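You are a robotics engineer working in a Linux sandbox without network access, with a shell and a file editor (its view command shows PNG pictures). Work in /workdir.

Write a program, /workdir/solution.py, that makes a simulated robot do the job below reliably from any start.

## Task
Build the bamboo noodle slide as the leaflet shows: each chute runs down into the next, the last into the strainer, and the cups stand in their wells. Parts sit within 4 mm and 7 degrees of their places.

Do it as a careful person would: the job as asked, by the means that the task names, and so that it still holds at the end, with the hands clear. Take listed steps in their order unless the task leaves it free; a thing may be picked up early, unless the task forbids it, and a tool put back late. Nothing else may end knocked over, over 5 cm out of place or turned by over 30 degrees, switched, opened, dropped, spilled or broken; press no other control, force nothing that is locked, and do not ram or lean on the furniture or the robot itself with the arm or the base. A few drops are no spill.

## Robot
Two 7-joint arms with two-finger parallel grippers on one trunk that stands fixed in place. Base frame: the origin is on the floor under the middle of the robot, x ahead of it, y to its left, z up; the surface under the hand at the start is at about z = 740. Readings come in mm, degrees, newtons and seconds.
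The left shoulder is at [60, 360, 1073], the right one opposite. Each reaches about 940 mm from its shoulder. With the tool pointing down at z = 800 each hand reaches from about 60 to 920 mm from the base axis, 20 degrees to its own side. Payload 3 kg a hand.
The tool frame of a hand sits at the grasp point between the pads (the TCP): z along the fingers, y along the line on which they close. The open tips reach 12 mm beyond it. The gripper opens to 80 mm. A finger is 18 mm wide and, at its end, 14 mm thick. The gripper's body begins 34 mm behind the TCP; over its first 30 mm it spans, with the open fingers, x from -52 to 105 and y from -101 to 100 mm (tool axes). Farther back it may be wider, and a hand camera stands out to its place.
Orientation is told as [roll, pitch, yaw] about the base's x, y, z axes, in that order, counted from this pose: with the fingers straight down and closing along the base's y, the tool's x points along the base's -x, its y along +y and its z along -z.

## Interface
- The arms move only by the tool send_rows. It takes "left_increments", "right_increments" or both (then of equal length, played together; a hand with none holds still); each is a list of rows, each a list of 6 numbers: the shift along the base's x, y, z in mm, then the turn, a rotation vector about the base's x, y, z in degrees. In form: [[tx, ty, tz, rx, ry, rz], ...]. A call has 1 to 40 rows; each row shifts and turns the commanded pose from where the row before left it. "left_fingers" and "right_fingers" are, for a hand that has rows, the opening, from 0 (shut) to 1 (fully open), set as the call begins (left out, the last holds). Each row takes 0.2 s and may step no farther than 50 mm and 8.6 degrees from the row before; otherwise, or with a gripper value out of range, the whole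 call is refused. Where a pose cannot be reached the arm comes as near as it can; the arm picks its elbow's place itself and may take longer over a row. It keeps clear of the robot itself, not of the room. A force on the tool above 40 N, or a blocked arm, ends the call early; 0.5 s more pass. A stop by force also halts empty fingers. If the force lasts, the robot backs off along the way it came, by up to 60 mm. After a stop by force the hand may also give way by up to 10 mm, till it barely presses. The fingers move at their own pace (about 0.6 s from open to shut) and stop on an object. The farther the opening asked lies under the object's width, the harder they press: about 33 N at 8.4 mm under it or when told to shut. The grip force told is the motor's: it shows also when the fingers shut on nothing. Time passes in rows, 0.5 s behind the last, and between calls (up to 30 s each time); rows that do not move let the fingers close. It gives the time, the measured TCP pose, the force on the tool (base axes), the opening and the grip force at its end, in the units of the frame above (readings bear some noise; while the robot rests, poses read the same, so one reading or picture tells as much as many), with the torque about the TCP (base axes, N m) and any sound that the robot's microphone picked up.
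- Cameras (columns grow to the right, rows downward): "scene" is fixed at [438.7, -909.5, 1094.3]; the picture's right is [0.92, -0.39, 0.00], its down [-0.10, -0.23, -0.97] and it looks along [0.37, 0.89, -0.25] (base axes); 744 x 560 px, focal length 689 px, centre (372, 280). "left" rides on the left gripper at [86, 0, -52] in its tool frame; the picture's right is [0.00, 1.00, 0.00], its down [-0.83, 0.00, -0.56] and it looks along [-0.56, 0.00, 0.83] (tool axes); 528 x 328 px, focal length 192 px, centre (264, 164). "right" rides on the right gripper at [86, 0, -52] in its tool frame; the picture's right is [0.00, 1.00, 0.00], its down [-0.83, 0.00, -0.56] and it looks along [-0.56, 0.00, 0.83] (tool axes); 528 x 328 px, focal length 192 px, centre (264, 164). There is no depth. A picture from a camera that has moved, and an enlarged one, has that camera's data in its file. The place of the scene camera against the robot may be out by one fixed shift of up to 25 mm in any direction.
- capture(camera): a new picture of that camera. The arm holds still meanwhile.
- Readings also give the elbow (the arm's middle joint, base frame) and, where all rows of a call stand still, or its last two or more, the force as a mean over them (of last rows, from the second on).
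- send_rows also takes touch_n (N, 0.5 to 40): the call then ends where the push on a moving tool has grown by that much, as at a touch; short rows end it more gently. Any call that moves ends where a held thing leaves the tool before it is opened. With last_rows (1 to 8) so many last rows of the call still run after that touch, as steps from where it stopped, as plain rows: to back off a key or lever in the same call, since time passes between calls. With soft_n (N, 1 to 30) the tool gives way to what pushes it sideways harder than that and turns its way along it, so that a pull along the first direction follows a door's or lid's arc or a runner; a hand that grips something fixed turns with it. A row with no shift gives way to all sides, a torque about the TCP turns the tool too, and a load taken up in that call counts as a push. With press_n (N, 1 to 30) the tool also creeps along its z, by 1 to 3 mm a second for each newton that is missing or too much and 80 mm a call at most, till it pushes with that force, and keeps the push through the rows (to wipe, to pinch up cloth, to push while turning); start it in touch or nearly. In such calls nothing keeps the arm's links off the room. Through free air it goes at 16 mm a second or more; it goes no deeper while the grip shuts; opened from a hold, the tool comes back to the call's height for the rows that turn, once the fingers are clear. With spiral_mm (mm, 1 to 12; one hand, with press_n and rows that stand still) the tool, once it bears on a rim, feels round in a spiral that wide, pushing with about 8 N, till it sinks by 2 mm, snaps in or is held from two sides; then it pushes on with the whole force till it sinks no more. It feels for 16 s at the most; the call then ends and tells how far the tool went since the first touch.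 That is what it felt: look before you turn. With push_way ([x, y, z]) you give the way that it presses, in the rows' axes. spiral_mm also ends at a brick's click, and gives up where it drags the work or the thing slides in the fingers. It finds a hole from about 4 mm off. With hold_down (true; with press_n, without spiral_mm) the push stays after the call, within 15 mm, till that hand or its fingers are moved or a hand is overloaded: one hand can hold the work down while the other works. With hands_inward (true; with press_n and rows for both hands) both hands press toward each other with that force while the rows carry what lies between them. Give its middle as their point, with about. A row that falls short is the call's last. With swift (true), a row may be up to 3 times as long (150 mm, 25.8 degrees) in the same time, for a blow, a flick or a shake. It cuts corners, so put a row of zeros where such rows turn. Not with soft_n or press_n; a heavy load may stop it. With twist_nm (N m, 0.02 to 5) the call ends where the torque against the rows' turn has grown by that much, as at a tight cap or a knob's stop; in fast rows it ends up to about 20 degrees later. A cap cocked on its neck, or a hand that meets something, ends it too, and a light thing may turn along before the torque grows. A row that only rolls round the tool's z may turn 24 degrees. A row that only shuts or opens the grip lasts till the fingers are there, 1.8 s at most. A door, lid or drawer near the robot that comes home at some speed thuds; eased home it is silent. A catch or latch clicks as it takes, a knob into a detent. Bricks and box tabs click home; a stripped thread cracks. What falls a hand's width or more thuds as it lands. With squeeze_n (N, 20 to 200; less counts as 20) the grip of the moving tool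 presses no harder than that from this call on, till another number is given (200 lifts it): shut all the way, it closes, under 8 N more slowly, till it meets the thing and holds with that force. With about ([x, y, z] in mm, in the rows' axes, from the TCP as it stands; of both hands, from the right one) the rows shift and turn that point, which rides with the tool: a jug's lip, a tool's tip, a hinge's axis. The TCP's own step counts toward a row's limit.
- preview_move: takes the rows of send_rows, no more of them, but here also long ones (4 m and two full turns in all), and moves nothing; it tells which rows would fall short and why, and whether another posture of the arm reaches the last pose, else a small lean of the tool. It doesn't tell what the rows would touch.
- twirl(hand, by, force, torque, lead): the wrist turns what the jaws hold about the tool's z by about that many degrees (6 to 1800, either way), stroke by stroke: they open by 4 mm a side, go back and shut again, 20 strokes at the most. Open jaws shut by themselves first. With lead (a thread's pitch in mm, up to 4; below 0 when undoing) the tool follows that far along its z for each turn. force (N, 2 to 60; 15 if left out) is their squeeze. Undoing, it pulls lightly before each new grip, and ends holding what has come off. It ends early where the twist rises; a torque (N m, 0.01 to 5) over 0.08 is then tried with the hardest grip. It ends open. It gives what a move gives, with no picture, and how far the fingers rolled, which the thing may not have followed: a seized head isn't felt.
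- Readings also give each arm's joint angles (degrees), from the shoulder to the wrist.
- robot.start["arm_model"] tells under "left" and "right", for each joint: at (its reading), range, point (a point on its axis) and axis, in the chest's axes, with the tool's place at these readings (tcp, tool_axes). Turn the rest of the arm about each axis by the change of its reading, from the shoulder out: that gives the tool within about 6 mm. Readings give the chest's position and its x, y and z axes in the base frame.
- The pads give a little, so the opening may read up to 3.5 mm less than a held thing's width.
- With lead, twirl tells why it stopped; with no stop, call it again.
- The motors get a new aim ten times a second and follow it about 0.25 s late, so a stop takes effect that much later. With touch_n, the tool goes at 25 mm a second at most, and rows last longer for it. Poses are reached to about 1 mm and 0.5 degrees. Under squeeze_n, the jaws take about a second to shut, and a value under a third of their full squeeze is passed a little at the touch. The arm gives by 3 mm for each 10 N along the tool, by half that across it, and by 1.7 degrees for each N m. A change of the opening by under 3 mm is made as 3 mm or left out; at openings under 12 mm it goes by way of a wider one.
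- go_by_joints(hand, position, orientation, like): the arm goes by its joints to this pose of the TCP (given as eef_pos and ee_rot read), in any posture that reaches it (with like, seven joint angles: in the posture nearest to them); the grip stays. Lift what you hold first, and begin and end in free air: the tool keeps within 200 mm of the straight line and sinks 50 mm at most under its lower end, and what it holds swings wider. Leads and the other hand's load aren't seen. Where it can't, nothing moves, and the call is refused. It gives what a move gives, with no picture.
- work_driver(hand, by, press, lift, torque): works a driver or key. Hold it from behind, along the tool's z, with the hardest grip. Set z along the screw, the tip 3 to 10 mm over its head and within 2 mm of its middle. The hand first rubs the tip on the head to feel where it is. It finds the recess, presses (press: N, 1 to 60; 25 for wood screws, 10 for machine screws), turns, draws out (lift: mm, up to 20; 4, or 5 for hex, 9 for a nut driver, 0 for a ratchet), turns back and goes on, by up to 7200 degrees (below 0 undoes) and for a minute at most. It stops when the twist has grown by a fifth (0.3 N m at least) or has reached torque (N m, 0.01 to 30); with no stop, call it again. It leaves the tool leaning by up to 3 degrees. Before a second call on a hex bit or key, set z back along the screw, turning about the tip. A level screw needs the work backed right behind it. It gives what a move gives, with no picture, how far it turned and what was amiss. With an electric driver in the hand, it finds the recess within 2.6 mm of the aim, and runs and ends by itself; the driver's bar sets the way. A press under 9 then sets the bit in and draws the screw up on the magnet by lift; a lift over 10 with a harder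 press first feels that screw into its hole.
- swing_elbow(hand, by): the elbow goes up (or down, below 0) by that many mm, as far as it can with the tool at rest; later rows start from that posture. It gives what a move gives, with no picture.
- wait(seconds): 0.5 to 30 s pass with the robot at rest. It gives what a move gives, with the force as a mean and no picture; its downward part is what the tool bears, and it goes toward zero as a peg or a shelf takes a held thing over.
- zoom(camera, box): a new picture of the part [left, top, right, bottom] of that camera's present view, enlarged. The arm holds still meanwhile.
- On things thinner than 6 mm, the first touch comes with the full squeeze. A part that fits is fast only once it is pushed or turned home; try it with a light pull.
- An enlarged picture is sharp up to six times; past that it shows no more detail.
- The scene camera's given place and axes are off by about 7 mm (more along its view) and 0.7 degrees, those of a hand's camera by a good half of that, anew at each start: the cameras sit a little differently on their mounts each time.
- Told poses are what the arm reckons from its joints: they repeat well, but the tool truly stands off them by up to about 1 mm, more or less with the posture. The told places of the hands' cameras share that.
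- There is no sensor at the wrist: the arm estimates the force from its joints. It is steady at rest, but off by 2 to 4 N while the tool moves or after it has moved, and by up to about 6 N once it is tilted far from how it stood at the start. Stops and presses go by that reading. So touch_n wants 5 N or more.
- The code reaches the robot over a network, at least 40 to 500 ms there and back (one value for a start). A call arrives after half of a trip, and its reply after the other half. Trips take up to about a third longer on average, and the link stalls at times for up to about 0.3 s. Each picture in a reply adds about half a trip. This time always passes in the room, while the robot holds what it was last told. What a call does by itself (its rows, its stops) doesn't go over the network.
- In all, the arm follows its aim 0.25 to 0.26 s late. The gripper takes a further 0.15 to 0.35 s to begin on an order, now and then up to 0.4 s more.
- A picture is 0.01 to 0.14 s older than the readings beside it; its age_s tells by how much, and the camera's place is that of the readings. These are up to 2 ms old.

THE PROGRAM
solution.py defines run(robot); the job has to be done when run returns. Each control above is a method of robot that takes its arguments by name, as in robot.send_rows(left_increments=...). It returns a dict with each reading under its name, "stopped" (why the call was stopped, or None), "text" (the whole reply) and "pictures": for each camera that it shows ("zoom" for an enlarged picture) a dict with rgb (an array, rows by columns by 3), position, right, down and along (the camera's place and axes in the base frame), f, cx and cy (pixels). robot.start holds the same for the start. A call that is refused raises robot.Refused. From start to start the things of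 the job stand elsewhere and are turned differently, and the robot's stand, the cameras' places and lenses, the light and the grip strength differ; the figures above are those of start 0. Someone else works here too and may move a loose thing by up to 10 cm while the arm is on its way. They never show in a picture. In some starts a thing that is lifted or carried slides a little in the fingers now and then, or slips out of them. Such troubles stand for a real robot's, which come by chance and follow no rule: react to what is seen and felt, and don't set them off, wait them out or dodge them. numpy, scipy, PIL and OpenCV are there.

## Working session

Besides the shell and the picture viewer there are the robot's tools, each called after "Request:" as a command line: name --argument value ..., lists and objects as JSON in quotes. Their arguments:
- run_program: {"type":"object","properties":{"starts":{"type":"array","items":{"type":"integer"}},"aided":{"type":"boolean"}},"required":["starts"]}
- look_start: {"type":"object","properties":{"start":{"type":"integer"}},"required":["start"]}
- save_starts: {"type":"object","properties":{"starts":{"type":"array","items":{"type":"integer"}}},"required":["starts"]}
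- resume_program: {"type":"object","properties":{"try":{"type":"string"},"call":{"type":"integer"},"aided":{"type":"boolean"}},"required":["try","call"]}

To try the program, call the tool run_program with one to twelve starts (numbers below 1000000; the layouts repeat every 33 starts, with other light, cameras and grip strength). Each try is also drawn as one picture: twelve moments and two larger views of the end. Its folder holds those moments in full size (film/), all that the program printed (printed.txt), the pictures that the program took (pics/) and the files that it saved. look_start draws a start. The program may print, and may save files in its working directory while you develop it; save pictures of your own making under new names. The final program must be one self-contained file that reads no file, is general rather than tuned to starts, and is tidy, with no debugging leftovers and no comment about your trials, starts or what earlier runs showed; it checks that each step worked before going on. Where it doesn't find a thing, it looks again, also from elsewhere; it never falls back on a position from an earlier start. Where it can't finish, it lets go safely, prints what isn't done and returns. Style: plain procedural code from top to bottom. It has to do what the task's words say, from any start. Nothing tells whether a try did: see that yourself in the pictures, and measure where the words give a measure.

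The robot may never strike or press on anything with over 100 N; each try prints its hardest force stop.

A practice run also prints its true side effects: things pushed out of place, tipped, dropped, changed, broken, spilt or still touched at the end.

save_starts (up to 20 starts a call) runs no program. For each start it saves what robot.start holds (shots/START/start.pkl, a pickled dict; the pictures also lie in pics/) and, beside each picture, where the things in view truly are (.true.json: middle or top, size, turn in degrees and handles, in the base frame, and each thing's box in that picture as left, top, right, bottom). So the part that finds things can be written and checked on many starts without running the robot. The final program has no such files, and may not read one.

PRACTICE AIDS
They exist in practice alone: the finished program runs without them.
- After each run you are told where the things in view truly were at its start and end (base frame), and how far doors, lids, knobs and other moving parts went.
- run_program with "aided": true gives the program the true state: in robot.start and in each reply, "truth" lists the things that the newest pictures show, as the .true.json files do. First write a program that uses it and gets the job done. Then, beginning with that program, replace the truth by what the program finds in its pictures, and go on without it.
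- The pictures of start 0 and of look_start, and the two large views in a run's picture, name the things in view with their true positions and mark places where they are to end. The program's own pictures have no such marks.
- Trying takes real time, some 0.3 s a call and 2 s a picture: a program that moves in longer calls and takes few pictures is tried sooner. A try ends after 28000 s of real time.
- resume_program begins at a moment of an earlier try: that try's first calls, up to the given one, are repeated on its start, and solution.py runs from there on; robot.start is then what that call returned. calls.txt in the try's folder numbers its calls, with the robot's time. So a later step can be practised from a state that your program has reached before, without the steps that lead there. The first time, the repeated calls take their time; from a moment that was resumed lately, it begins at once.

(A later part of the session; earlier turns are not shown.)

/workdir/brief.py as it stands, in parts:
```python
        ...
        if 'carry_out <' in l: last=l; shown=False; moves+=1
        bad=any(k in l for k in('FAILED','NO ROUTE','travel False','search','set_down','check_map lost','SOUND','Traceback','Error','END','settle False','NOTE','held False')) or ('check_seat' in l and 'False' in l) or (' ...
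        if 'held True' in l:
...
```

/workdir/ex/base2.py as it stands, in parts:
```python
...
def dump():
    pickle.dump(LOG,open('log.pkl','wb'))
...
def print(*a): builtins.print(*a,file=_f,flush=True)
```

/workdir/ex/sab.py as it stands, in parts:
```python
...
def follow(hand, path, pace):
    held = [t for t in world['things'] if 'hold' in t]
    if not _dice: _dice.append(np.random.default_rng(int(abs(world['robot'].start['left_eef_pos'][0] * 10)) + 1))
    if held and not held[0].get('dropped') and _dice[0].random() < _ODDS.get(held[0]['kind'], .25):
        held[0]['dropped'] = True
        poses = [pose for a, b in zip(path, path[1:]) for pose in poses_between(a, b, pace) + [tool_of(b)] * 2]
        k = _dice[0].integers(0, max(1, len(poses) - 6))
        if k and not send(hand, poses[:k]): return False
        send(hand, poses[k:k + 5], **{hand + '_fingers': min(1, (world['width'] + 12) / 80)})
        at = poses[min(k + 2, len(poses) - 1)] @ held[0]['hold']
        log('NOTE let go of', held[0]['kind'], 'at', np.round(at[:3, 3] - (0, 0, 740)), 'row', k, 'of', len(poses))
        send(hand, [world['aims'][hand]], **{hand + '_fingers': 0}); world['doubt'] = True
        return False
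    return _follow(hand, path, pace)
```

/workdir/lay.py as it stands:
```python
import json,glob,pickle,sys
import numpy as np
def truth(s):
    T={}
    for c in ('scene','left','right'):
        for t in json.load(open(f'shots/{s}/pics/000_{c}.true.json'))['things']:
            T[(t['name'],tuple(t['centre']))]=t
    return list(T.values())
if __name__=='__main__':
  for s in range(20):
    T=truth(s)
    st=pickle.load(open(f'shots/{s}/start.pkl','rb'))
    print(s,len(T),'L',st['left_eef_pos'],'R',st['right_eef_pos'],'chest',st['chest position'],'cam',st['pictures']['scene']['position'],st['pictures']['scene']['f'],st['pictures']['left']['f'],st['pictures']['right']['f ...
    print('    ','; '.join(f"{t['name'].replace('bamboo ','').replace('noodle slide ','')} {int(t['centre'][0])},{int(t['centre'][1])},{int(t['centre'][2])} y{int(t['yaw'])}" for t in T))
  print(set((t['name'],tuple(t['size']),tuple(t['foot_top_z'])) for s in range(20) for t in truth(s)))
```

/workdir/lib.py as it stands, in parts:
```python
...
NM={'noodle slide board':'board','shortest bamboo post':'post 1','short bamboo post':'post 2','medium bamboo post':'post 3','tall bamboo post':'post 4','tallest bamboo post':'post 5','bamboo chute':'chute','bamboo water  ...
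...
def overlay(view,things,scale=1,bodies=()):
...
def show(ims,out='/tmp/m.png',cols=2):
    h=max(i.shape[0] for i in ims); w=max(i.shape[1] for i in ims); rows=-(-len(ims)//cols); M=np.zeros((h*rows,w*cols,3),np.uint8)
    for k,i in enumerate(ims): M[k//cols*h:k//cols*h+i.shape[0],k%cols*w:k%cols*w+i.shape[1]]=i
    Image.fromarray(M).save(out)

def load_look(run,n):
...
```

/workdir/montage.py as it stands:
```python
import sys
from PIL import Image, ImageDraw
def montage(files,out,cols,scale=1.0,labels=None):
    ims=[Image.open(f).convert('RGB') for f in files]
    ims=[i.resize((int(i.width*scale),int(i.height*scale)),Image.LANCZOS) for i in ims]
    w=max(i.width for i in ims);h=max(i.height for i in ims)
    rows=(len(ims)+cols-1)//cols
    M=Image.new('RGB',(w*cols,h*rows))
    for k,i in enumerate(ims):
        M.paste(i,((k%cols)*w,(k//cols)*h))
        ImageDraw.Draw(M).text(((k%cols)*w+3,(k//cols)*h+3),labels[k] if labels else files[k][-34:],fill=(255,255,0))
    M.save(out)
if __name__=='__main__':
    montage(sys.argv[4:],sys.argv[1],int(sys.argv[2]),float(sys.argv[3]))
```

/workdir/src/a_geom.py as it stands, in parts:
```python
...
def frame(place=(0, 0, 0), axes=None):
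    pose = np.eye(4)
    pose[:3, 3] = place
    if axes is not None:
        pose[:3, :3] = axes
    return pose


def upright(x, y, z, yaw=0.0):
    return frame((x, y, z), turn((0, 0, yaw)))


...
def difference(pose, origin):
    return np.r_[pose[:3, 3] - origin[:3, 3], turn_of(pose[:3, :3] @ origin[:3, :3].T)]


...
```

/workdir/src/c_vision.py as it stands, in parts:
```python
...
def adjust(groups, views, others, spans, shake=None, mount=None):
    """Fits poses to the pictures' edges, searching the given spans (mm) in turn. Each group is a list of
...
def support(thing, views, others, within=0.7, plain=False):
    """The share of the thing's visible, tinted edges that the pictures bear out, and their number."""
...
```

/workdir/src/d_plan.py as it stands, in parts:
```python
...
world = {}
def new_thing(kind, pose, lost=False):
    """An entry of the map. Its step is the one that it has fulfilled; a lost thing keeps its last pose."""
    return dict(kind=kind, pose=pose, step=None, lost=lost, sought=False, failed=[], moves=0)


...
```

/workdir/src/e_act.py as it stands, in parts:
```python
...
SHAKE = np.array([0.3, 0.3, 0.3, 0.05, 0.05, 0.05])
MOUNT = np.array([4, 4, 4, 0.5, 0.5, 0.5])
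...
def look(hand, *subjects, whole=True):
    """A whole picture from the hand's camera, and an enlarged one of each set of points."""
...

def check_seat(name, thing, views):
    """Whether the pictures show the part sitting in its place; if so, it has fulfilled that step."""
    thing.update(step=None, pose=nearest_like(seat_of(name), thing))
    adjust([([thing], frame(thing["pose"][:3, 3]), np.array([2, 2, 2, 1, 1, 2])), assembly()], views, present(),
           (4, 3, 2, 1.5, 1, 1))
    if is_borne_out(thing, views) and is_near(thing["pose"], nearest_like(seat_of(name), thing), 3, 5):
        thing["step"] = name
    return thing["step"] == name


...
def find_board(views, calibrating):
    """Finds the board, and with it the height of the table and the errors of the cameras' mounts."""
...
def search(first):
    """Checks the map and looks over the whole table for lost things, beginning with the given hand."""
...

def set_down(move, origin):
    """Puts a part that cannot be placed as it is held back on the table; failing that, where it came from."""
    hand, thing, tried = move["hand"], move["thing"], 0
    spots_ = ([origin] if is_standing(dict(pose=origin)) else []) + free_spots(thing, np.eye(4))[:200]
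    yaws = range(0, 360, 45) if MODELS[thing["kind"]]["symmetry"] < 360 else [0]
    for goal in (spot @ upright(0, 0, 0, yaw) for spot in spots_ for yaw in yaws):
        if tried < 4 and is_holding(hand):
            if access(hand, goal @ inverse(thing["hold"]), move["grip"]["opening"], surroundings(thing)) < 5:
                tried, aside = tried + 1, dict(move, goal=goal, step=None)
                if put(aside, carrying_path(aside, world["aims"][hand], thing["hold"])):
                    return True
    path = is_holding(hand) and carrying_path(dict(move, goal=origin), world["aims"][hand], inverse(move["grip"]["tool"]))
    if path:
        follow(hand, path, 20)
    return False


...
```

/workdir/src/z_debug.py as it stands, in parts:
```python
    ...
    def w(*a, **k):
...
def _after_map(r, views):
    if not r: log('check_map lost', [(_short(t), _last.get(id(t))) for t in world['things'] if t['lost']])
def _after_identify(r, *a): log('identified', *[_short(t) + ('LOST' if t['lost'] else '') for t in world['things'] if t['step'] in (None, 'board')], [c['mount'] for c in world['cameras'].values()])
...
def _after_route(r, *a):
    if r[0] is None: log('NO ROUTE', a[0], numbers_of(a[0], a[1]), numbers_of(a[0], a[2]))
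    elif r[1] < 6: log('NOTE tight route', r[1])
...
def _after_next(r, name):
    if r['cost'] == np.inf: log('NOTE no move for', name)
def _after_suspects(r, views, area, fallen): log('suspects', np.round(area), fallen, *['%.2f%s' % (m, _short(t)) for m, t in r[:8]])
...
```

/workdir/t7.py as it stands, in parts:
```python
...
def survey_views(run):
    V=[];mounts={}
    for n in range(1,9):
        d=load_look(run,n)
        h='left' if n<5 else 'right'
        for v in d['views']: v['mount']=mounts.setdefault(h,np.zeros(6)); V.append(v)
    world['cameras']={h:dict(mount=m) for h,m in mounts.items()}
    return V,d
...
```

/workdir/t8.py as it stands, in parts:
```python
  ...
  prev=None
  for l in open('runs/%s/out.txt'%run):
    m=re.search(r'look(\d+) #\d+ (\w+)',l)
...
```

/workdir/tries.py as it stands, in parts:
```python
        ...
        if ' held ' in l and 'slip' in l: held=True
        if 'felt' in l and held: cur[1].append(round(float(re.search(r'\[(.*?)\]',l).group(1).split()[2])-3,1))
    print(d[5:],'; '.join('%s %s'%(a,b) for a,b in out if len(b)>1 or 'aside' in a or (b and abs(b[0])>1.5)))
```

```bash
cd /workdir; du -sh runs; df -h /workdir | tail -1; cat > story.py <<'EOF'
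import sys,re
# story.py RUN_startS [t0 t1] : one line per move
t0,t1=(int(sys.argv[2]),int(sys.argv[3])) if len(sys.argv)>2 else (0,1e9)
out=[]
for l in open('runs/%s/out.txt'%sys.argv[1]):
    m=re.match(r' *(\d+) ',l)
    if not m: out.append(l[:100].rstrip()); continue
    t=int(m.group(1))
    if not t0<=t<=t1: continue
    l=re.sub(r'(\d)\.\d\b',r'\1',l.rstrip())
    m=re.search(r'carry_out <(\w)\w+ (.*?) w(\d+) lean(\d+).*step=(.*?) cost(\S+) at \((.*?)\|y\S+ l(\d+)\) goal \((.*?)\|y\S+ l(\d+)',l)
    if m:
        g=m.groups(); plain=g[4]!='None'
        out.append('%d %s %s%s'%(t,g[0],g[4] if plain else g[1],'' if plain else ' w%s c%s (%s%s)>(%s%s)'%(g[2],g[5],g[6],'~'*(int(g[7])>20),g[8],'~'*(int(g[9])>20)))); continue
    add=None
    if 'let go of' in l: add='DROP'+re.sub(r'[ .]+',' ',re.search(r'\[(.*?)\]',l).group(0))
    elif 'left the tool' in l: add='SLIP'
    elif 'STOP' in l and 'changed by as much' not in l: add='FORCE'
    elif 'check_map lost' in l: add='maplost'
    elif ' search ' in l: add='search'
    elif ' examine ' in l: add='ex'
    elif 'no move for' in l: add='NOMOVE'
    elif 'FAILED' in l and 'put' not in l and not ('take' in l and out and out[-1].endswith('approach!')): add=l.split()[1]+'!'
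    elif 'set_down <' in l: add='set_down'
    elif 'NO ROUTE' in l: add='noroute'
    elif 'check_seat' in l and 'False' in l: add='seat!'
    elif ' inspect' in l: out.append('%d inspect'%t)
    elif 'END' in l: out.append(l)
    if add and out: out[-1]+=' '+add
s='; '.join(out)
print(re.sub(r'( \w+!?)\1{2,}',r'\1*',s))
EOF
for s in 15 17 18 19 33 37; do echo "== $s"; python3 story.py 013_start$s; done; echo == 16; python3 story.py 013_start16 0 1500; echo == 36; python3 story.py 013_start36 0 700
```

```text
4.6G	runs
/dev/vda        252G  6.2G   76G   8% /
== 15
64 l tub; 122 l strainer; 162 l cup 1 DROP[662 41 76 ] search; 205 l cup 1; 246 l cup 2; 282 l cup 3; 317 l post 1 w33 c2 (749,225,740)>(620,-35,740); 373 r post 1 approach!; 378 r post 1; 422 l post 2 w33 c0 (739,296,740)>(620,-35,740) DROP[648 139 28 ] search ex; 493 l post 2 w33 c16 (647,180,757~)>(600,190,757~); 537 l post 2 w33 c6 (600,190,759~)>(640,0,740); 586 r post 2 maplost approach!; 593 r post 2 maplost approach!; 598 r post 2 maplost approach! search; 628 r post 2 maplost maplost set_down search maplost maplost ex maplost; 796 r chute w43 c1 (582,-308,731)>(620,140,740) maplost approach! search; 828 r chute w4 c5 (894,-319,733)>(600,140,740) approach!; 837 r chute w4 c4 (666,-327,732)>(640,140,740) maplost approach!; 844 r chute w43 c3 (663,-324,732)>(620,140,740) maplost approach!; 853 r chute w43 c4 (667,-327,735)>(620,140,740); 890 r post 2 maplost approach!; 898 r post 2; 978 l post 3 approach! search; 999 l post 3; 1039 l post 4 maplost approach!; 1053 l post 4; 1091 l post 5; 1143 r chute 1 DROP[656 -77 102 ] search; 1186 r chute 1 maplost approach! search; 1212 r chute 1; 1292 r chute 2 maplost maplost set_down search maplost maplost ex; 1460 r chute w43 c1 (588,-309,732)>(620,35,740); 1514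 r chute 2 set_down; 1634 r chute 2; 1742 l chute w4 c5 (619,35,740)>(620,0,740) maplost approach!; 1759 r chute 3 maplost approach! search maplost maplost ex; 1822 r chute 3 maplost search maplost ex; 1921 r chute w4 c4 (885,-322,737)>(640,210,740) DROP[640 190 32 ] search ex NOMOVE; 2080 l spout DROP[652 -13 88 ] search ex maplost maplost ex; 2246 l spout; 2289 inspect search ex; 2356 r chute w4 c7 (613,143,757~)>(620,0,740); 2400 r chute 4 approach!; 2407 r chute 4; 2444 inspect;  2453  END real 3375 cpu 389
== 17
52 l tub approach!; 81 l tub; 111 l strainer DROP[596 453 41 ] search; 147 l strainer; 181 l cup 1; 210 l cup 2 set_down; 279 l cup 2; 310 l cup 3; 338 l post 3 w33 c0 (800,234,740)>(640,70,740) DROP[750 204 96 ] search; 380 l post 3 w33 c0 (772,218,740)>(640,70,740); 415 l post 1 w33 c1 (739,255,740)>(640,-35,740); 464 r post 1; 502 l post 2; 546 r post 3; 587 l post 4 DROP[751 338 90 ] search ex; 639 l post 4 w33 c11 (715,371,756~)>(600,-23,757~); 676 l post 4 w33 c6 (599,-23,756~)>(640,-35,740); 716 l post 4; 749 l post 5; 788 r chute 1 DROP[ 729 -101 96 ] search ex; 877 l spout w51 c0 (595,-146,740)>(640,70,740) DROP[640 -59 62 ] search; 1002 r chute w43 c1 (593,-296,740)>(640,70,740) DROP[ 642 -202 93 ] search ex; 1156 l chute w4 c6 (630,-237,757~)>(640,175,740) maplost approach! search ex; 1313 l chute w4 c6 (632,-237,756~)>(640,175,740); 1349 l chute w4 c6 (673,-138,758~)>(620,-245,740); 1396 r chute 1; 1437 r chute 2; 1467 r chute 3; 1502 r chute w43 c5 (868,-332,740)>(620,175,740); 1542 r chute 4 NOMOVE; 1580 inspect search NOMOVE; 1677 inspect search NOMOVE; 1771 inspect;  1771  END real 2564 cpu 464
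== 18
50 l tub set_down DROP[623 263 32 ] search; 132 l tub approach!; 141 l tub; 172 l strainer; 208 l cup 1; 238 l cup 2; 267 l cup 3 DROP[669 147 57 ] search; 305 l cup 3; 333 l post 1; 365 l post 2 set_down DROP[737 253 83 ] search ex; 436 l post 3 w33 c0 (826,219,740)>(600,-35,739); 467 l post 2 w33 c12 (775,259,757~)>(640,229,756~); 501 l post 2 w33 c6 (642,228,757~)>(600,35,739); 550 r post 2; 581 r post 3 DROP[741 -69 98 ] search ex NOMOVE; 639 l post 4; 668 l post 5; 704 r chute 1; 741 r chute 2; 772 r chute 4 DROP[816 37 224 ] search; 897 r chute w4 c4 (903,-320,739)>(640,245,739); 950 l chute 4; 984 l spout; 1019 inspect search NOMOVE; 1120 inspect search NOMOVE; 1215 inspect;  1215  END real 1874 cpu 259
== 19
55 l tub; 107 l strainer; 144 l cup 1; 177 l cup 2; 209 l cup 3; 241 l post 1; 276 l post 2; 312 l post 3; 346 l post 4; 379 l post 5; 419 r chute 1; 458 r chute 2 DROP[ 832 -278 112 ] search; 501 r chute 2; 536 r chute 3 DROP[ 761 -332 132 ] search; 571 r chute 3; 608 r chute 4 DROP[ 798 -126 225 ] search maplost ex NOMOVE; 755 l spout DROP[770 123 253 ] search ex maplost ex; 948 r chute w43 c1 (624,-212,742)>(600,35,739) search ex NOMOVE; 1102 inspect search; 1203 l chute w4 c6 (600,45,740)>(600,-35,739); 1244 l chute 4 NOMOVE; 1278 inspect search ex ex NOMOVE; 1413 inspect;  1413  END real 2116 cpu 419
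== 33
91 l tub; 122 l strainer; 155 l cup 1; 185 l cup 2; 214 l cup 3; 244 l post 1 w33 c3 (784,270,740)>(600,35,739) take!; 255 l post 1 w33 c2 (784,270,740)>(600,35,739) take!; 268 l post 1 w33 c4 (784,271,741)>(600,35,739); 312 r post 1 maplost approach!; 317 r post 1 approach!; 324 r post 1 approach!; 331 r post 1 maplost set_down search maplost*; 474 inspect search maplost maplost ex ex maplost ex ex maplost; 625 inspect search maplost maplost ex maplost ex* maplost* ex; 818 r chute w43 c1 (589,-309,755)>(600,175,739) maplost approach!; 822 r chute w43 c1 (588,-310,755)>(600,175,739) maplost approach! search maplost* ex ex maplost ex maplost; 972 inspect;   972  END real 1500 cpu 299
== 37
56 l tub; 111 l strainer; 147 l cup 1; 178 l cup 2; 210 l cup 3; 240 l post 1; 275 l post 2 w33 c0 (843,314,740)>(600,-35,740); 325 r post 2; 366 l post 3; 400 l post 4; 434 l post 5 DROP[894 177 58 ] search ex; 492 l post 5 w33 c16 (900,199,755~)>(640,200,757~) search ex; 580 l post 5 w33 c5 (647,199,757~)>(600,-35,740); 627 l post 5; 672 r chute 1 DROP[ 698 -124 96 ] search ex; 743 r chute 1 DROP[ 681 -130 97 ] search maplost; 893 r chute 1; 928 r chute 2 NOMOVE NOMOVE; 968 l spout DROP[799 136 275 ] search ex; 1048 l chute w4 c11 (639,-139,757~)>(640,210,740) NOMOVE; 1097 inspect; 1110 l chute 3 NOMOVE NOMOVE; 1152 inspect NOMOVE NOMOVE; 1163 inspect;  1163  END real 1680 cpu 210
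== 16
116 l tub; 145 l strainer DROP[637 260 73 ] search; 180 l strainer approach!; 188 l strainer; 219 l cup 1; 248 l cup 2 approach!; 253 l cup 2; 280 l cup 3; 306 l post 1 w33 c2 (715,250,740)>(600,0,740); 349 r post 1 maplost approach! search maplost* ex ex maplost ex maplost ex maplost maplost; 516 inspect search maplost* ex maplost maplost ex maplost; 648 l strainer w15 c0 (720,-8,766)>(640,280,740); 687 r chute w4 c3 (771,-315,733)>(620,105,740) maplost approach! search maplost* ex; 756 r chute w43 c1 (584,-332,728)>(600,140,740); 799 r chute w4 c4 (840,-315,741)>(640,-245,740) approach!; 819 l spout w51 c0 (592,-130,730)>(600,-70,740) maplost approach!; 825 l tub w4 c0 (716,-11,757)>(640,420,740); 861 l spout w51 c0 (593,-131,735)>(600,-105,740) maplost approach!; 886 r post 1 maplost approach!; 891 r post 1 maplost approach!; 898 r post 1 DROP[685 -97 57 ] search maplost* ex maplost ex; 1023 l tub w4 c0 (636,428,732)>(640,420,740) maplost approach!; 1033 r cup w51 c4 (716,76,743)>(620,-245,740) maplost approach!; 1038 r cup w51 c0 (700,75,752)>(620,-245,740) maplost approach!; 1043 r cup w51 c0 (702,74,750)>(620,-245,740) maplost approach!; 1049 r cup w51 c0 (702,75,750)>(620,-245,740) maplost maplost search maplost* ex ex maplost; 1172 l strainer w15 c0 (636,291,731)>(670,280,740) maplost approach! search; 1199 r cup w51 c0 (622,-248,734)>(600,-70,740) maplost approach!; 1212 l cup w51 c0 (705,151,759)>(600,-70,740) maplost approach! search maplost ex; 1251 l cup w51 c4 (706,149,756)>(600,-70,740) maplost search maplost; 1307 r cup w51 c0 (600,-70,739)>(600,-350,740) approach!; 1320 l chute w43 c0 (602,132,740)>(600,140,740); 1344 l chute w43 c0 (599,140,739)>(600,140,740); 1375 r cup w51 c0 (602,-74,739)>(600,-350,740) maplost approach! search maplost* ex ex maplost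; 1477 l tub w4 c0 (634,425,735)>(640,420,740) maplost approach!; 1490 r cup w51 c1 (602,-79,731)>(600,-350,740) maplost approach! search
== 36
53 l tub; 107 l strainer DROP[717 16 82 ] search; 149 l strainer w15 c0 (711,83,762)>(620,280,740) approach! search; 171 l strainer w15 c0 (711,83,762)>(620,280,740) approach! search; 194 l strainer w15 c0 (711,82,762)>(620,280,740) approach! search; 216 l strainer w15 c0 (711,82,763)>(620,280,740) approach! search; 239 l strainer w15 c0 (711,82,763)>(620,280,740) approach! search; 262 l strainer w15 c0 (711,83,762)>(620,280,740) approach! search; 284 l strainer w15 c0 (711,83,762)>(620,280,740) approach! search; 307 l strainer w15 c0 (711,83,762)>(620,280,740) approach! search; 330 l strainer w15 c0 (711,82,762)>(620,280,740) approach! search; 354 l strainer w15 c0 (711,82,762)>(620,280,740) approach! search; 377 l strainer w15 c0 (711,82,762)>(620,280,740) approach! search; 400 l strainer w15 c0 (711,83,762)>(620,280,740) approach! search; 423 l strainer w15 c0 (711,83,762)>(620,280,740) approach! search; 446 l strainer w15 c0 (711,82,762)>(620,280,740) approach! search; 470 l strainer w15 c0 (711,83,762)>(620,280,740) approach! search; 493 l strainer w15 c0 (711,82,762)>(620,280,740) approach! search; 517 l strainer w15 c0 (711,82,763)>(620,280,740) approach! search; 540 l strainer w15 c0 (711,82,762)>(620,280,740) approach! search; 563 l strainer w15 c0 (711,83,762)>(620,280,740) approach! search; 586 l strainer w15 c0 (712,82,762)>(620,280,740) approach! search; 609 l strainer w15 c0 (711,83,762)>(620,280,740) approach! search; 632 l strainer w15 c0 (711,83,762)>(620,280,740) approach! search; 655 l strainer w15 c0 (711,83,762)>(620,280,740) approach! search; 680 l strainer w15 c0 (711,83,762)>(620,280,740) approach! search
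```

```bash
cd /workdir; for s in 33 16 15; do echo == $s; awk '/install tub/{exit} {print}' runs/013_start$s/out.txt | grep -v "fit_loose\|suspects\|cpu" | sed 's/identified.*\[array/identified [array/' | cut -c1-230; done; awk '$1>=312 && $1<=335' runs/013_start33/out.txt | grep -v "suspects\|identified" | cut -c1-260 | head -20
```

```text
== 33
    3  survey
    9   look001 #7 left [ 699.7  330.  1069.4   -0.    -0.1   -0.1] [192, 616, 355] o 80.0 q [97. -0. 66.  3.]
   12   look002 #11 left [ 589.9   89.5 1069.3    0.1   -0.2   34.8] [192, 351, 392] o 80.0 q [108.  -2.  63.  63.]
   18   look003 #15 left [ 719.2  289.8 1079.1   -3.9  -13.9  -75. ] [192, 552, 607] o 80.0 q [ 92.  12.  69. -76.]
   23   look004 #19 left [ 749.3  200.6 1069.6    0.2   30.  -179.9] [192, 543, 266] o 80.0 q [ 107.  -24.   29. -149.]
   34   look005 #23 right [ 599.9 -110.8 1029.9   -0.1    0.1  -24.9] [192, 395] o 80.0 q [112.   1.  58.  49.]
   37   look006 #26 right [ 640.4 -331.2 1040.6   -0.1   -0.     0.2] [192, 631] o 80.0 q [114.   2.  59.   2.]
   40   look007 #29 right [ 700.4 -330.9 1029.9    0.1   -0.1   80.1] [192, 568] o 80.0 q [100.   3.  62. -79.]
   46   look008 #32 right [ 751.3 -221.2 1019.5    0.2   29.9  180. ] [192, 472] o 80.0 q [ 111.  -21.   22. -152.]
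   51   identified [array([ 1.7,  1. ,  1.4, -0.1,  0.4, -0. ]), array([-1.8, -1.7,  9.1,  0.2,  0.1,  0.4])]
== 16
    3  survey
    9   look001 #7 left [ 700.2  330.5 1069.8    0.     0.     0. ] [192, 616, 354] o 80.0 q [97.  1. 67.  2.]
   12   look002 #11 left [ 589.7   90.2 1069.4    0.1   -0.1   34.9] [192, 349, 391] o 80.0 q [108.  -1.  64.  63.]
   17   look003 #15 left [ 718.6  290.3 1079.5   -4.   -13.9  -74.9] [192, 551, 608] o 80.0 q [ 92.  14.  69. -77.]
   22   look004 #19 left [ 749.4  200.8 1070.3    0.2   30.  -179.9] [192, 541, 266] o 80.0 q [ 107.  -22.   29. -150.]
   32   look005 #23 right [ 599.6 -110.2 1029.4   -0.1   -0.1  -24.9] [192, 396] o 80.0 q [112.   0.  58.  50.]
   35   look006 #26 right [ 639.6 -331.2 1039.9   -0.1   -0.1   -0.1] [192, 628] o 80.0 q [114.   1.  58.   2.]
   39   look007 #29 right [ 700.7 -330.7 1030.2    0.1   -0.1   79.8] [192, 567] o 80.0 q [100.   2.  62. -79.]
   44   look008 #32 right [ 750.8 -221.4 1019.4    0.2   30.2  180.1] [192, 475] o 80.0 q [ 111.  -22.   21. -152.]
   49    not borne out <spout (598.7,-138.5,740.4|y-106.9 l0.0)> (0.44, 1189)
   49   identified [array([-5.7,  0.4,  9.3, -0.3,  0.5, -0.3]), array([-4. , -2.3, -2.2, -0.8,  0.4, -0.2])]
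== 15
    3  survey
   10   look001 #7 left [ 700.   330.1 1070.1    0.     0.     0. ] [192, 616, 355] o 80.1 q [97.  1. 67.  2.]
   14   look002 #11 left [ 589.8   90.2 1070.2    0.3    0.    34.9] [192, 351, 391] o 80.1 q [108.  -1.  64.  63.]
   21   look003 #15 left [ 719.6  291.3 1080.    -4.   -14.   -74.9] [192, 553, 608] o 80.1 q [ 91.  14.  69. -77.]
   29   look004 #19 left [ 749.5  201.1 1070.1    0.1   30.1 -180. ] [192, 543, 267] o 80.1 q [ 108.  -22.   29. -150.]
   41   look005 #23 right [ 600.8 -110.2 1029.2   -0.2   -0.1  -25.1] [192, 391] o 80.1 q [111.  -2.  58.  51.]
   45   look006 #26 right [ 641.4 -330.7 1040.1    0.    -0.3    0.2] [192, 630] o 80.1 q [114.  -0.  58.   3.]
   50   look007 #29 right [ 701.3 -330.  1029.9    0.1   -0.1   80.1] [192, 566] o 80.1 q [100.  -2.  62. -76.]
   56   travel True right [ 750. -220. 1020.    0.   30.  180.] err [ 2.1 -0.1 -0.5 -0.   0.2  0.2] [-6.7, 20.7, 18.9, 109.8, -28.9, 23.4, -147.0]
   56   look008 #32 right [ 752.1 -220.1 1019.5    0.    29.8  180.2] [192, 475] o 80.1 q [ 110.  -29.   23. -147.]
   64    travel True right [ 660. -510. 1075.    0.  -25.   80.] err [ 2.1 -0.3 -1.3  0.  -0.4  0.1] [-27.4, 15.1, 7.2, 99.4, 24.2, 71.7, -109.5]
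   64   identified [array([ 0.5, -1.1, -8. ,  0.2,  0.3, -0.3]), array([-3.9,  1.2,  0.9, -0.4,  0.4, -0.2])]
  312   carry_out <right post 1 w33 lean0 hd0 step=post 1 cost0.4 at (600.9,35.0,740.8|y-0.4 l0.2) goal (695.1,-123.8,761.7|y88.7 l0.0)>
  317      look041 #179 right [599.9  33.1 988.3  -0.1  -0.   -0.3] [192, 1152] o 44.9 q [96. -6. 59. 40.]
  317      fit_loose <post 1 (601.3,35.7,740.9|y0.4 l0.2)>
  317      check_map lost [('<board (753.7,-26.1,739.7|y-91.3 l0.0)>', (0.22, 206)), ('<post 1 (600.9,35.0,740.8|y-0.4 l0.2)>', (0.24, 184)), ('<spout (596.2,-122.0,739.9|y-87.0 l0.0)>', (0.28, 125))]
  317       fit_loose <spout (601.0,-121.3,739.9|y-103.0 l0.0)>
  317       fit_loose <post 1 (605.1,38.7,740.6|y-1.3 l0.1)>
  317     approach FAILED
  317    take FAILED
  317   carry_out <right post 1 w33 lean0 hd0 step=post 1 cost0.4 at (605.1,38.7,740.6|y-1.3 l0.1) goal (700.6,-120.0,762.8|y88.4 l0.1)>
  321      look042 #182 right [604.8  37.4 988.5  -0.1  -0.   -1.2] [192, 1152] o 44.9 q [94. -6. 60. 41.]
  321      fit_loose <post 1 (604.8,38.9,741.3|y-1.4 l0.2)>
  324      look043 #185 right [604.2  36.8 815.2   0.    0.   -1.1] [192, 609] o 44.9 q [97. -8. 42. 42.]
  324      fit_loose <post 1 (604.3,38.8,743.1|y-1.3 l0.2)>
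  324       fit_loose <post 1 (605.5,36.7,741.1|y1.5 l0.1)>
  324     approach FAILED
  324    take FAILED
  324   carry_out <right post 1 w33 lean0 hd0 step=post 1 cost0.3 at (605.5,36.7,741.1|y1.5 l0.1) goal (700.6,-120.0,762.8|y88.4 l0.1)>
  328      look044 #188 right [605.4  35.2 988.1  -0.3   0.4   1.8] [192, 1153] o 44.9 q [94. -6. 60. 38.]
  328      fit_loose <post 1 (604.8,38.8,741.8|y-0.9 l0.1)>
  331      look045 #191 right [604.6  36.9 815.4  -0.1   0.1  -0.8] [192, 607] o 44.9 q [97. -8. 42. 42.]
```

```bash
cd /workdir; cat > t14.py <<'EOF'
# calibration check against the truth
from t7 import *
import lay
def truth_of(run):
    T={}
    for n in range(1,9):
        for t in load_look(run,n)['truth'] or []:
            if t['name'] in NM: T[(t['name'],tuple(np.round(np.array(t['centre'])/20)))]=t
    out=[]
    for t in T.values():
        k=NM[t['name']]; P=upright(*t['centre'][:2],740,t['yaw'])
        if k=='spout': P=P@frame((-14,0,0))
        if k=='chute': P=P@frame((1,0,0))
        out.append(new_thing(k,P))
    return out
def true_mounts(V,T):
    for v in V: v['mount'][:]=0; v['shake'][:]=0
    adjust([(T,np.eye(4),np.full(6,1e-3))],V,[],(10,10,8,8,6,6,5,4,3,3,2,2,1.5,1,1),SHAKE,MOUNT*2)
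    return [c['mount'].copy() for c in world['cameras'].values()]
if __name__=='__main__':
  for run in sys.argv[1:]:
    T=truth_of(run); V,d=survey_views(run)
    tm=true_mounts(V,T); b=[t for t in T if t['kind']=='board'][0]
    s0=[round(np.mean([support(t,[v for v in V if v['mount'] is c['mount']],T)[0] for t in T]),2) for c in world['cameras'].values()]
    board = new_thing("board", np.eye(4), True); world.update(things=[board],board=board,table=740.); ok=find_board(V,True)
    m=[c['mount'].copy() for c in world['cameras'].values()]
    print(run,ok,'true',*tm,s0); print('     err',m[0]-tm[0],m[1]-tm[1],'board',difference(board['pose'],b['pose'])[[0,1,2,5]],[round(support(board,[v for v in V if v['mount'] is c['mount']],[])[0],2) for c in world['cameras'].values()],flush=True)
EOF
(python3 t14.py 013_start33 013_start15 013_start17 013_start18 > /tmp/a.txt 2>&1 & python3 t14.py 013_start16 013_start19 013_start36 013_start37 > /tmp/b.txt 2>&1; wait); sed 's/np.float64//g; s/  */ /g' /tmp/a.txt /tmp/b.txt
```

```text
013_start33 True true [ 0.72 0.14 1.46 -0.13 0.58 -0.5 ] [ -8.49 -12.08 6.13 -0.94 0.76 0.24] [(0.74), (0.38)]
 err [ 0.81 0.73 -0.18 0.03 -0.16 0.37] [ 5.49 8.73 1.88 1.04 -0.56 0.09] board [-1.11 -0.51 -0.09 -0.13] [(0.87), (0.36)]
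013_start15 True true [ 1.11 -1.36 -7.84 0.18 0.16 -0.07] [-2.03 4.54 2.72 -0.37 0.26 0.2 ] [(0.78), (0.78)]
 err [ 0.18 0.42 -0.09 0.03 -0.03 0.07] [0.1 0.04 0.25 0.02 0.02 0.04] board [-0.52 0.4 -0.01 -0.08] [(0.86), (0.87)]
013_start17 True true [-1.8 1. -3.53 -0.01 -0.26 0.55] [ 1.32 -2.16 7.41 0.32 -0.16 0.06] [(0.76), (0.82)]
 err [ 0.74 0.21 0.15 -0.01 -0.09 0.12] [ 0.54 -0.07 0.16 -0.01 -0.05 0.16] board [ 0.26 0.26 0.03 -0.22] [(0.87), (0.87)]
013_start18 True true [-1.64 -1.63 2.94 0.21 0.16 -0.09] [ 0.93 1.2 -3.94 -0.15 0.17 -0.23] [(0.81), (0.82)]
 err [ 0.34 -0.24 -0.25 -0.02 -0.02 -0.05] [-0.08 0.04 0.17 0. 0.06 -0.08] board [-0.63 0.9 -0.07 0.09] [(0.87), (0.87)]
013_start16 True true [-4.56 -0.04 8.71 -0.31 0.28 0.1 ] [-3.39 4.18 -0.41 -0.52 0.27 0.31] [(0.74), (0.8)]
 err [-0.22 0.62 0.19 0.03 0.03 -0.01] [ 0.39 0.35 -0.13 0.27 -0.05 0. ] board [ 0.97 -0.24 0.25 -0.24] [(0.86), (0.58)]
013_start19 True true [ 1.19 -0.82 -14.15 -0.37 -0.02 -0.32] [ 2.81 -0.43 -6.46 0. 0.31 -0.44] [(0.78), (0.75)]
 err [-0.2 0.66 0.2 0.06 0.01 0.05] [ 0.07 0.08 0.36 0.01 -0.04 0.08] board [ 0.67 -0.83 -0.09 -0.02] [(0.87), (0.82)]
013_start36 True true [-1.62 2.56 -5.61 0.32 0.49 0.14] [-6.07 1.62 1.16 -0.13 -0.2 -0.54] [(0.74), (0.79)]
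 err [ 0.07 0.63 0.37 0.04 -0.02 0.16] [ 0.58 -0.32 0.37 -0.02 -0.05 0.24] board [ 0.31 0.43 0.01 -0.48] [(0.84), (0.84)]
013_start37 True true [-0.88 -0.25 -2.05 0.04 0.14 -0.1 ] [-4.56 3.51 -5.21 0.1 0.06 0.16] [(0.74), (0.72)]
 err [ 0.3 0.37 -0.09 0.03 -0.05 0.08] [-0.19 0.13 -0.25 0. 0.06 -0.13] board [-1.01 0.62 -0.02 0.29] [(0.84), (0.86)]
```

```bash
cd /workdir; awk '$1>=149 && $1<=171' runs/013_start36/out.txt | grep -v "identified" | cut -c1-200 | head -12; cat > /tmp/a.py <<'EOF'
import sys; sys.path.insert(0,'/workdir')
from lib import *
n=int(sys.argv[1]); d=load_look('013_start36',n)
th=[t for t in d['things'] if t['kind']=='strainer'][0]
print([t for t in d['truth'] if 'strainer' in t['name']])
show([overlay(v,[th],1) for v in d['views']],cols=2)
EOF
python3 /tmp/a.py $(awk '$1>=149 && /look/{print substr($2,5)+0; exit}' runs/013_start36/out.txt); rm -f runs/013_start36/look[1-9]*.pkl; rm -rf runs/01[0-3]_*/pics runs/00*/pics; du -sh runs
```

```text
  149    look016 #73 left [ 720.9  290.5 1080.4   -4.2  -13.8  -75. ] [192] o 79.6 q [ 91.  10.  69. -75.]
  149     suspects [ 545 1100 -560  630] False 1.21<strainer (713.2,82.8,762.6|y-0.0 l2.2)> 0.70<strainer (814.1,-532.8,740.0|y0.0 l0.0)> 0.70<strainer (640.7,-530.1,740.0|y0.0 l0.0)> 0.67<strainer (8
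  149     fit_loose <strainer (711.9,83.1,762.6|y0.0 l4.4)>
  149   carry_out <left strainer w15 lean0 hd240 step=None cost0.0 at (711.9,83.1,762.6|y0.0 l4.4) goal (620.0,280.0,740.0|y-6.4 l0.0)>
  155      look017 #77 left [ 718.8   82.5  990.3   -4.3   -1.5 -120. ] [192, 746] o 27.8 q [ 75. -11.  72. -92.]
  155      fit_loose <strainer (710.2,85.0,766.4|y0.4 l10.0)>
  158      look018 #80 left [ 724.7   78.   854.7  -10.1   -0.3 -119.8] [192, 523] o 27.8 q [ 69. -15.  70. -90.]
  158      fit_loose <strainer (709.8,85.4,767.2|y0.5 l10.9)>
  158       suspects [ 464.  964. -167.  333.] False 0.71<strainer (716.0,80.7,761.5|y0.0 l1.7)>
  158     approach FAILED
  158    take FAILED
  158   search left
[{'name': 'red strainer', 'centre': [714.0, 81.0, 796.0], 'size': [99.0, 99.0, 50.0], 'yaw': -59.0, 'tilt': 42, 'foot_top_z': [731.0, 861.0]}]
1.9G	runs
```

View /tmp/m.png

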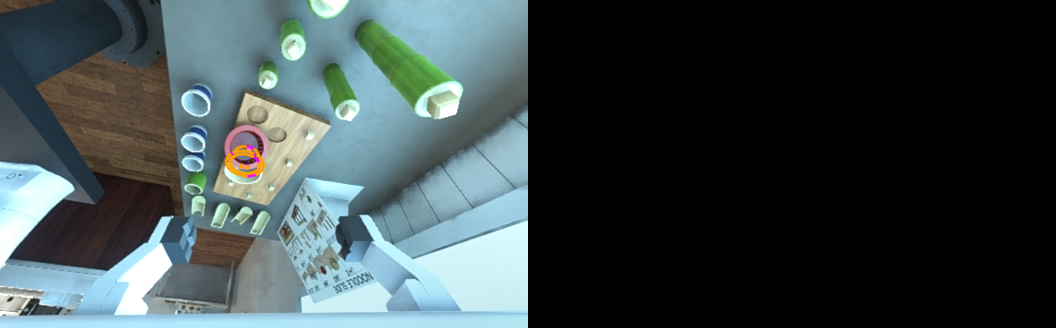

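```bash
cd /workdir; cat > cases.py <<'EOF'
# collects fallen cases: for each search, its looks and the truth of the lost things
from lib import *
import re
def cases(runs):
    out=[];seen=[]
    for run in runs:
        cur=None; groups=[]
        for l in open('runs/%s/out.txt'%run):
            if ' search ' in l or 'NOTE looking' in l: cur=dict(run=run,wide=[],close=[]); groups.append(cur); mode='wide'
            elif ' examine ' in l and cur: mode='close'; cur['close'].append([])
            elif 'carry_out' in l or ' inspect' in l: cur=None
            m=re.search(r'look(\d+) #.*?\] \[(.*?)\]',l)
            if m and cur:
                if ',' in m.group(2) and mode=='close': cur['close'][-1].append(int(m.group(1)))
                else: cur['wide'].append(int(m.group(1)))
        for g in groups:
            if not g['wide'] or not os.path.exists('runs/%s/look%03d.pkl'%(run,g['wide'][-1])): continue
            T={}
            for n in g['wide']:
                d=pickle.load(open('runs/%s/look%03d.pkl'%(run,n),'rb'))
                for t in d['truth'] or []:
                    if t['name'] in NM and t.get('tilt',0)>8 and t['centre'][2]>700: T[(NM[t['name']],tuple(np.round(np.array(t['centre'])/30)))]=t
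            lost={t['kind'] for t in d['things'] if t['lost']}
            for (k,_),t in T.items():
                key=(run,k,tuple(np.round(np.array(t['centre'])/15)))
                if k in lost and key not in seen: seen.append(key); out.append(dict(g,kind=k,centre=np.array(t['centre']),tilt=t['tilt'],yaw=t['yaw']))
    return out
if __name__=='__main__':
    C=cases(['012_start10','012_start14']+['013_start%d'%s for s in (15,17,18,19,36,37)]+['011_start%d'%s for s in (0,1,3,5,8,10)])
    pickle.dump(C,open('cases.pkl','wb'))
    for i,c in enumerate(C): print(i,c['run'],c['kind'],c['centre'],c['tilt'],len(c['wide']),[len(x) for x in c['close']])
EOF
python3 cases.py | sed 's/_start/ /; s/\. / /g; s/  */ /g' | paste -sd';' | fold -w 2000
```

```text
0 012 10 chute [ 722 -315 760.] 83 4 [3];1 012 14 spout [665 -95 774.] 90 4 [3];2 013 15 post 2 [648 130 757.] 90 4 [3];3 013 15 chute [590 146 760.] 83 8 [3];4 013 17 post 4 [631 414 757.] 90 4 [3];5 013 17 chute [ 648 -150 760.] 83 4 [3];6 013 18 post 2 [821 282 757.] 90 4 [3];7 013 18 post 3 [ 720 -148 779.] 90 4 [3];8 013 18 chute [758 33 791.] 17 8 [];9 013 19 chute [ 628 -211 768.] 12 8 [3];10 013 19 spout [775 46 792.] 34 8 [3, 3];11 013 36 strainer [714 81 796.] 42 2 [];12 013 37 post 5 [786 202 757.] 90 4 [3];13 013 37 post 5 [648 314 757.] 90 4 [3];14 013 37 chute [ 731 -175 782.] 83 4 [3];15 013 37 chute [ 642 -143 783.] 29 8 [];16 013 37 chute [ 614 -135 760.] 83 4 [3];17 011 0 post 3 [724 613 757.] 90 8 [];18 011 0 chute [1087 170 760.] 83 8 [];19 011 0 chute [785 47 782.] 83 8 [];20 011 0 cup [ 720 -440 764.] 83 8 [];21 011 1 post 5 [782 488 757.] 90 8 [];22 011 1 spout [1059 68 761.] 90 8 [];23 011 3 post 5 [854 543 757.] 90 8 [];24 011 3 chute [ 738 -427 766.] 66 8 [];25 011 3 spout [896 50 767.] 54 8 [];26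 011 3 cup [827 211 764.] 83 8 [];27 011 5 post 2 [687 473 757.] 90 8 [];28 011 5 post 5 [831 585 757.] 90 8 [];29 011 5 spout [892 95 785.] 67 8 [];30 011 5 strainer [615 342 770.] 9 8 [];31 011 5 cup [856 -41 786.] 83 8 [];32 011 8 post 2 [731 587 757.] 90 8 [];33 011 8 chute [759 55 782.] 83 8 [];34 011 8 chute [ 846 -119 782.] 83 8 [];35 011 10 post 2 [823 436 757.] 90 8 [];36 011 10 post 5 [1043 45 757.] 90 8 [];37 011 10 spout [ 862 -135 783.] 91 8 []
```

```bash
cd /workdir; ls; wc -l src/*.py; cat build.sh
```

```text
__pycache__
brief.py
build.sh
cases.pkl
cases.py
ed.py
ex
geo_x.npy
geofit.py
keep
lay.py
lib.py
montage.py
pics
pmodels.py
runs
shots
showlog.py
solution.py
src
start0
story.py
t1.py
t10.py
t11.py
t12.py
t13.py
t14.py
t2.py
t3.py
t4.py
t5.py
t6.py
t7.py
t8.py
t9.py
tri.py
tries.py
   11 src/0_head.py
  126 src/a_geom.py
  224 src/b_models.py
  274 src/c_vision.py
  442 src/d_plan.py
  641 src/e_act.py
   91 src/z_debug.py
 1809 total
#!/bin/bash
# build.sh [debug [extra.py]]
cd /workdir
if [ "$1" = debug ]; then cat src/[0-9a-z]*.py $2 > solution.py; else cat src/[0-9a-y]*.py > solution.py; fi
python3 -m py_compile solution.py && wc -l solution.py
```

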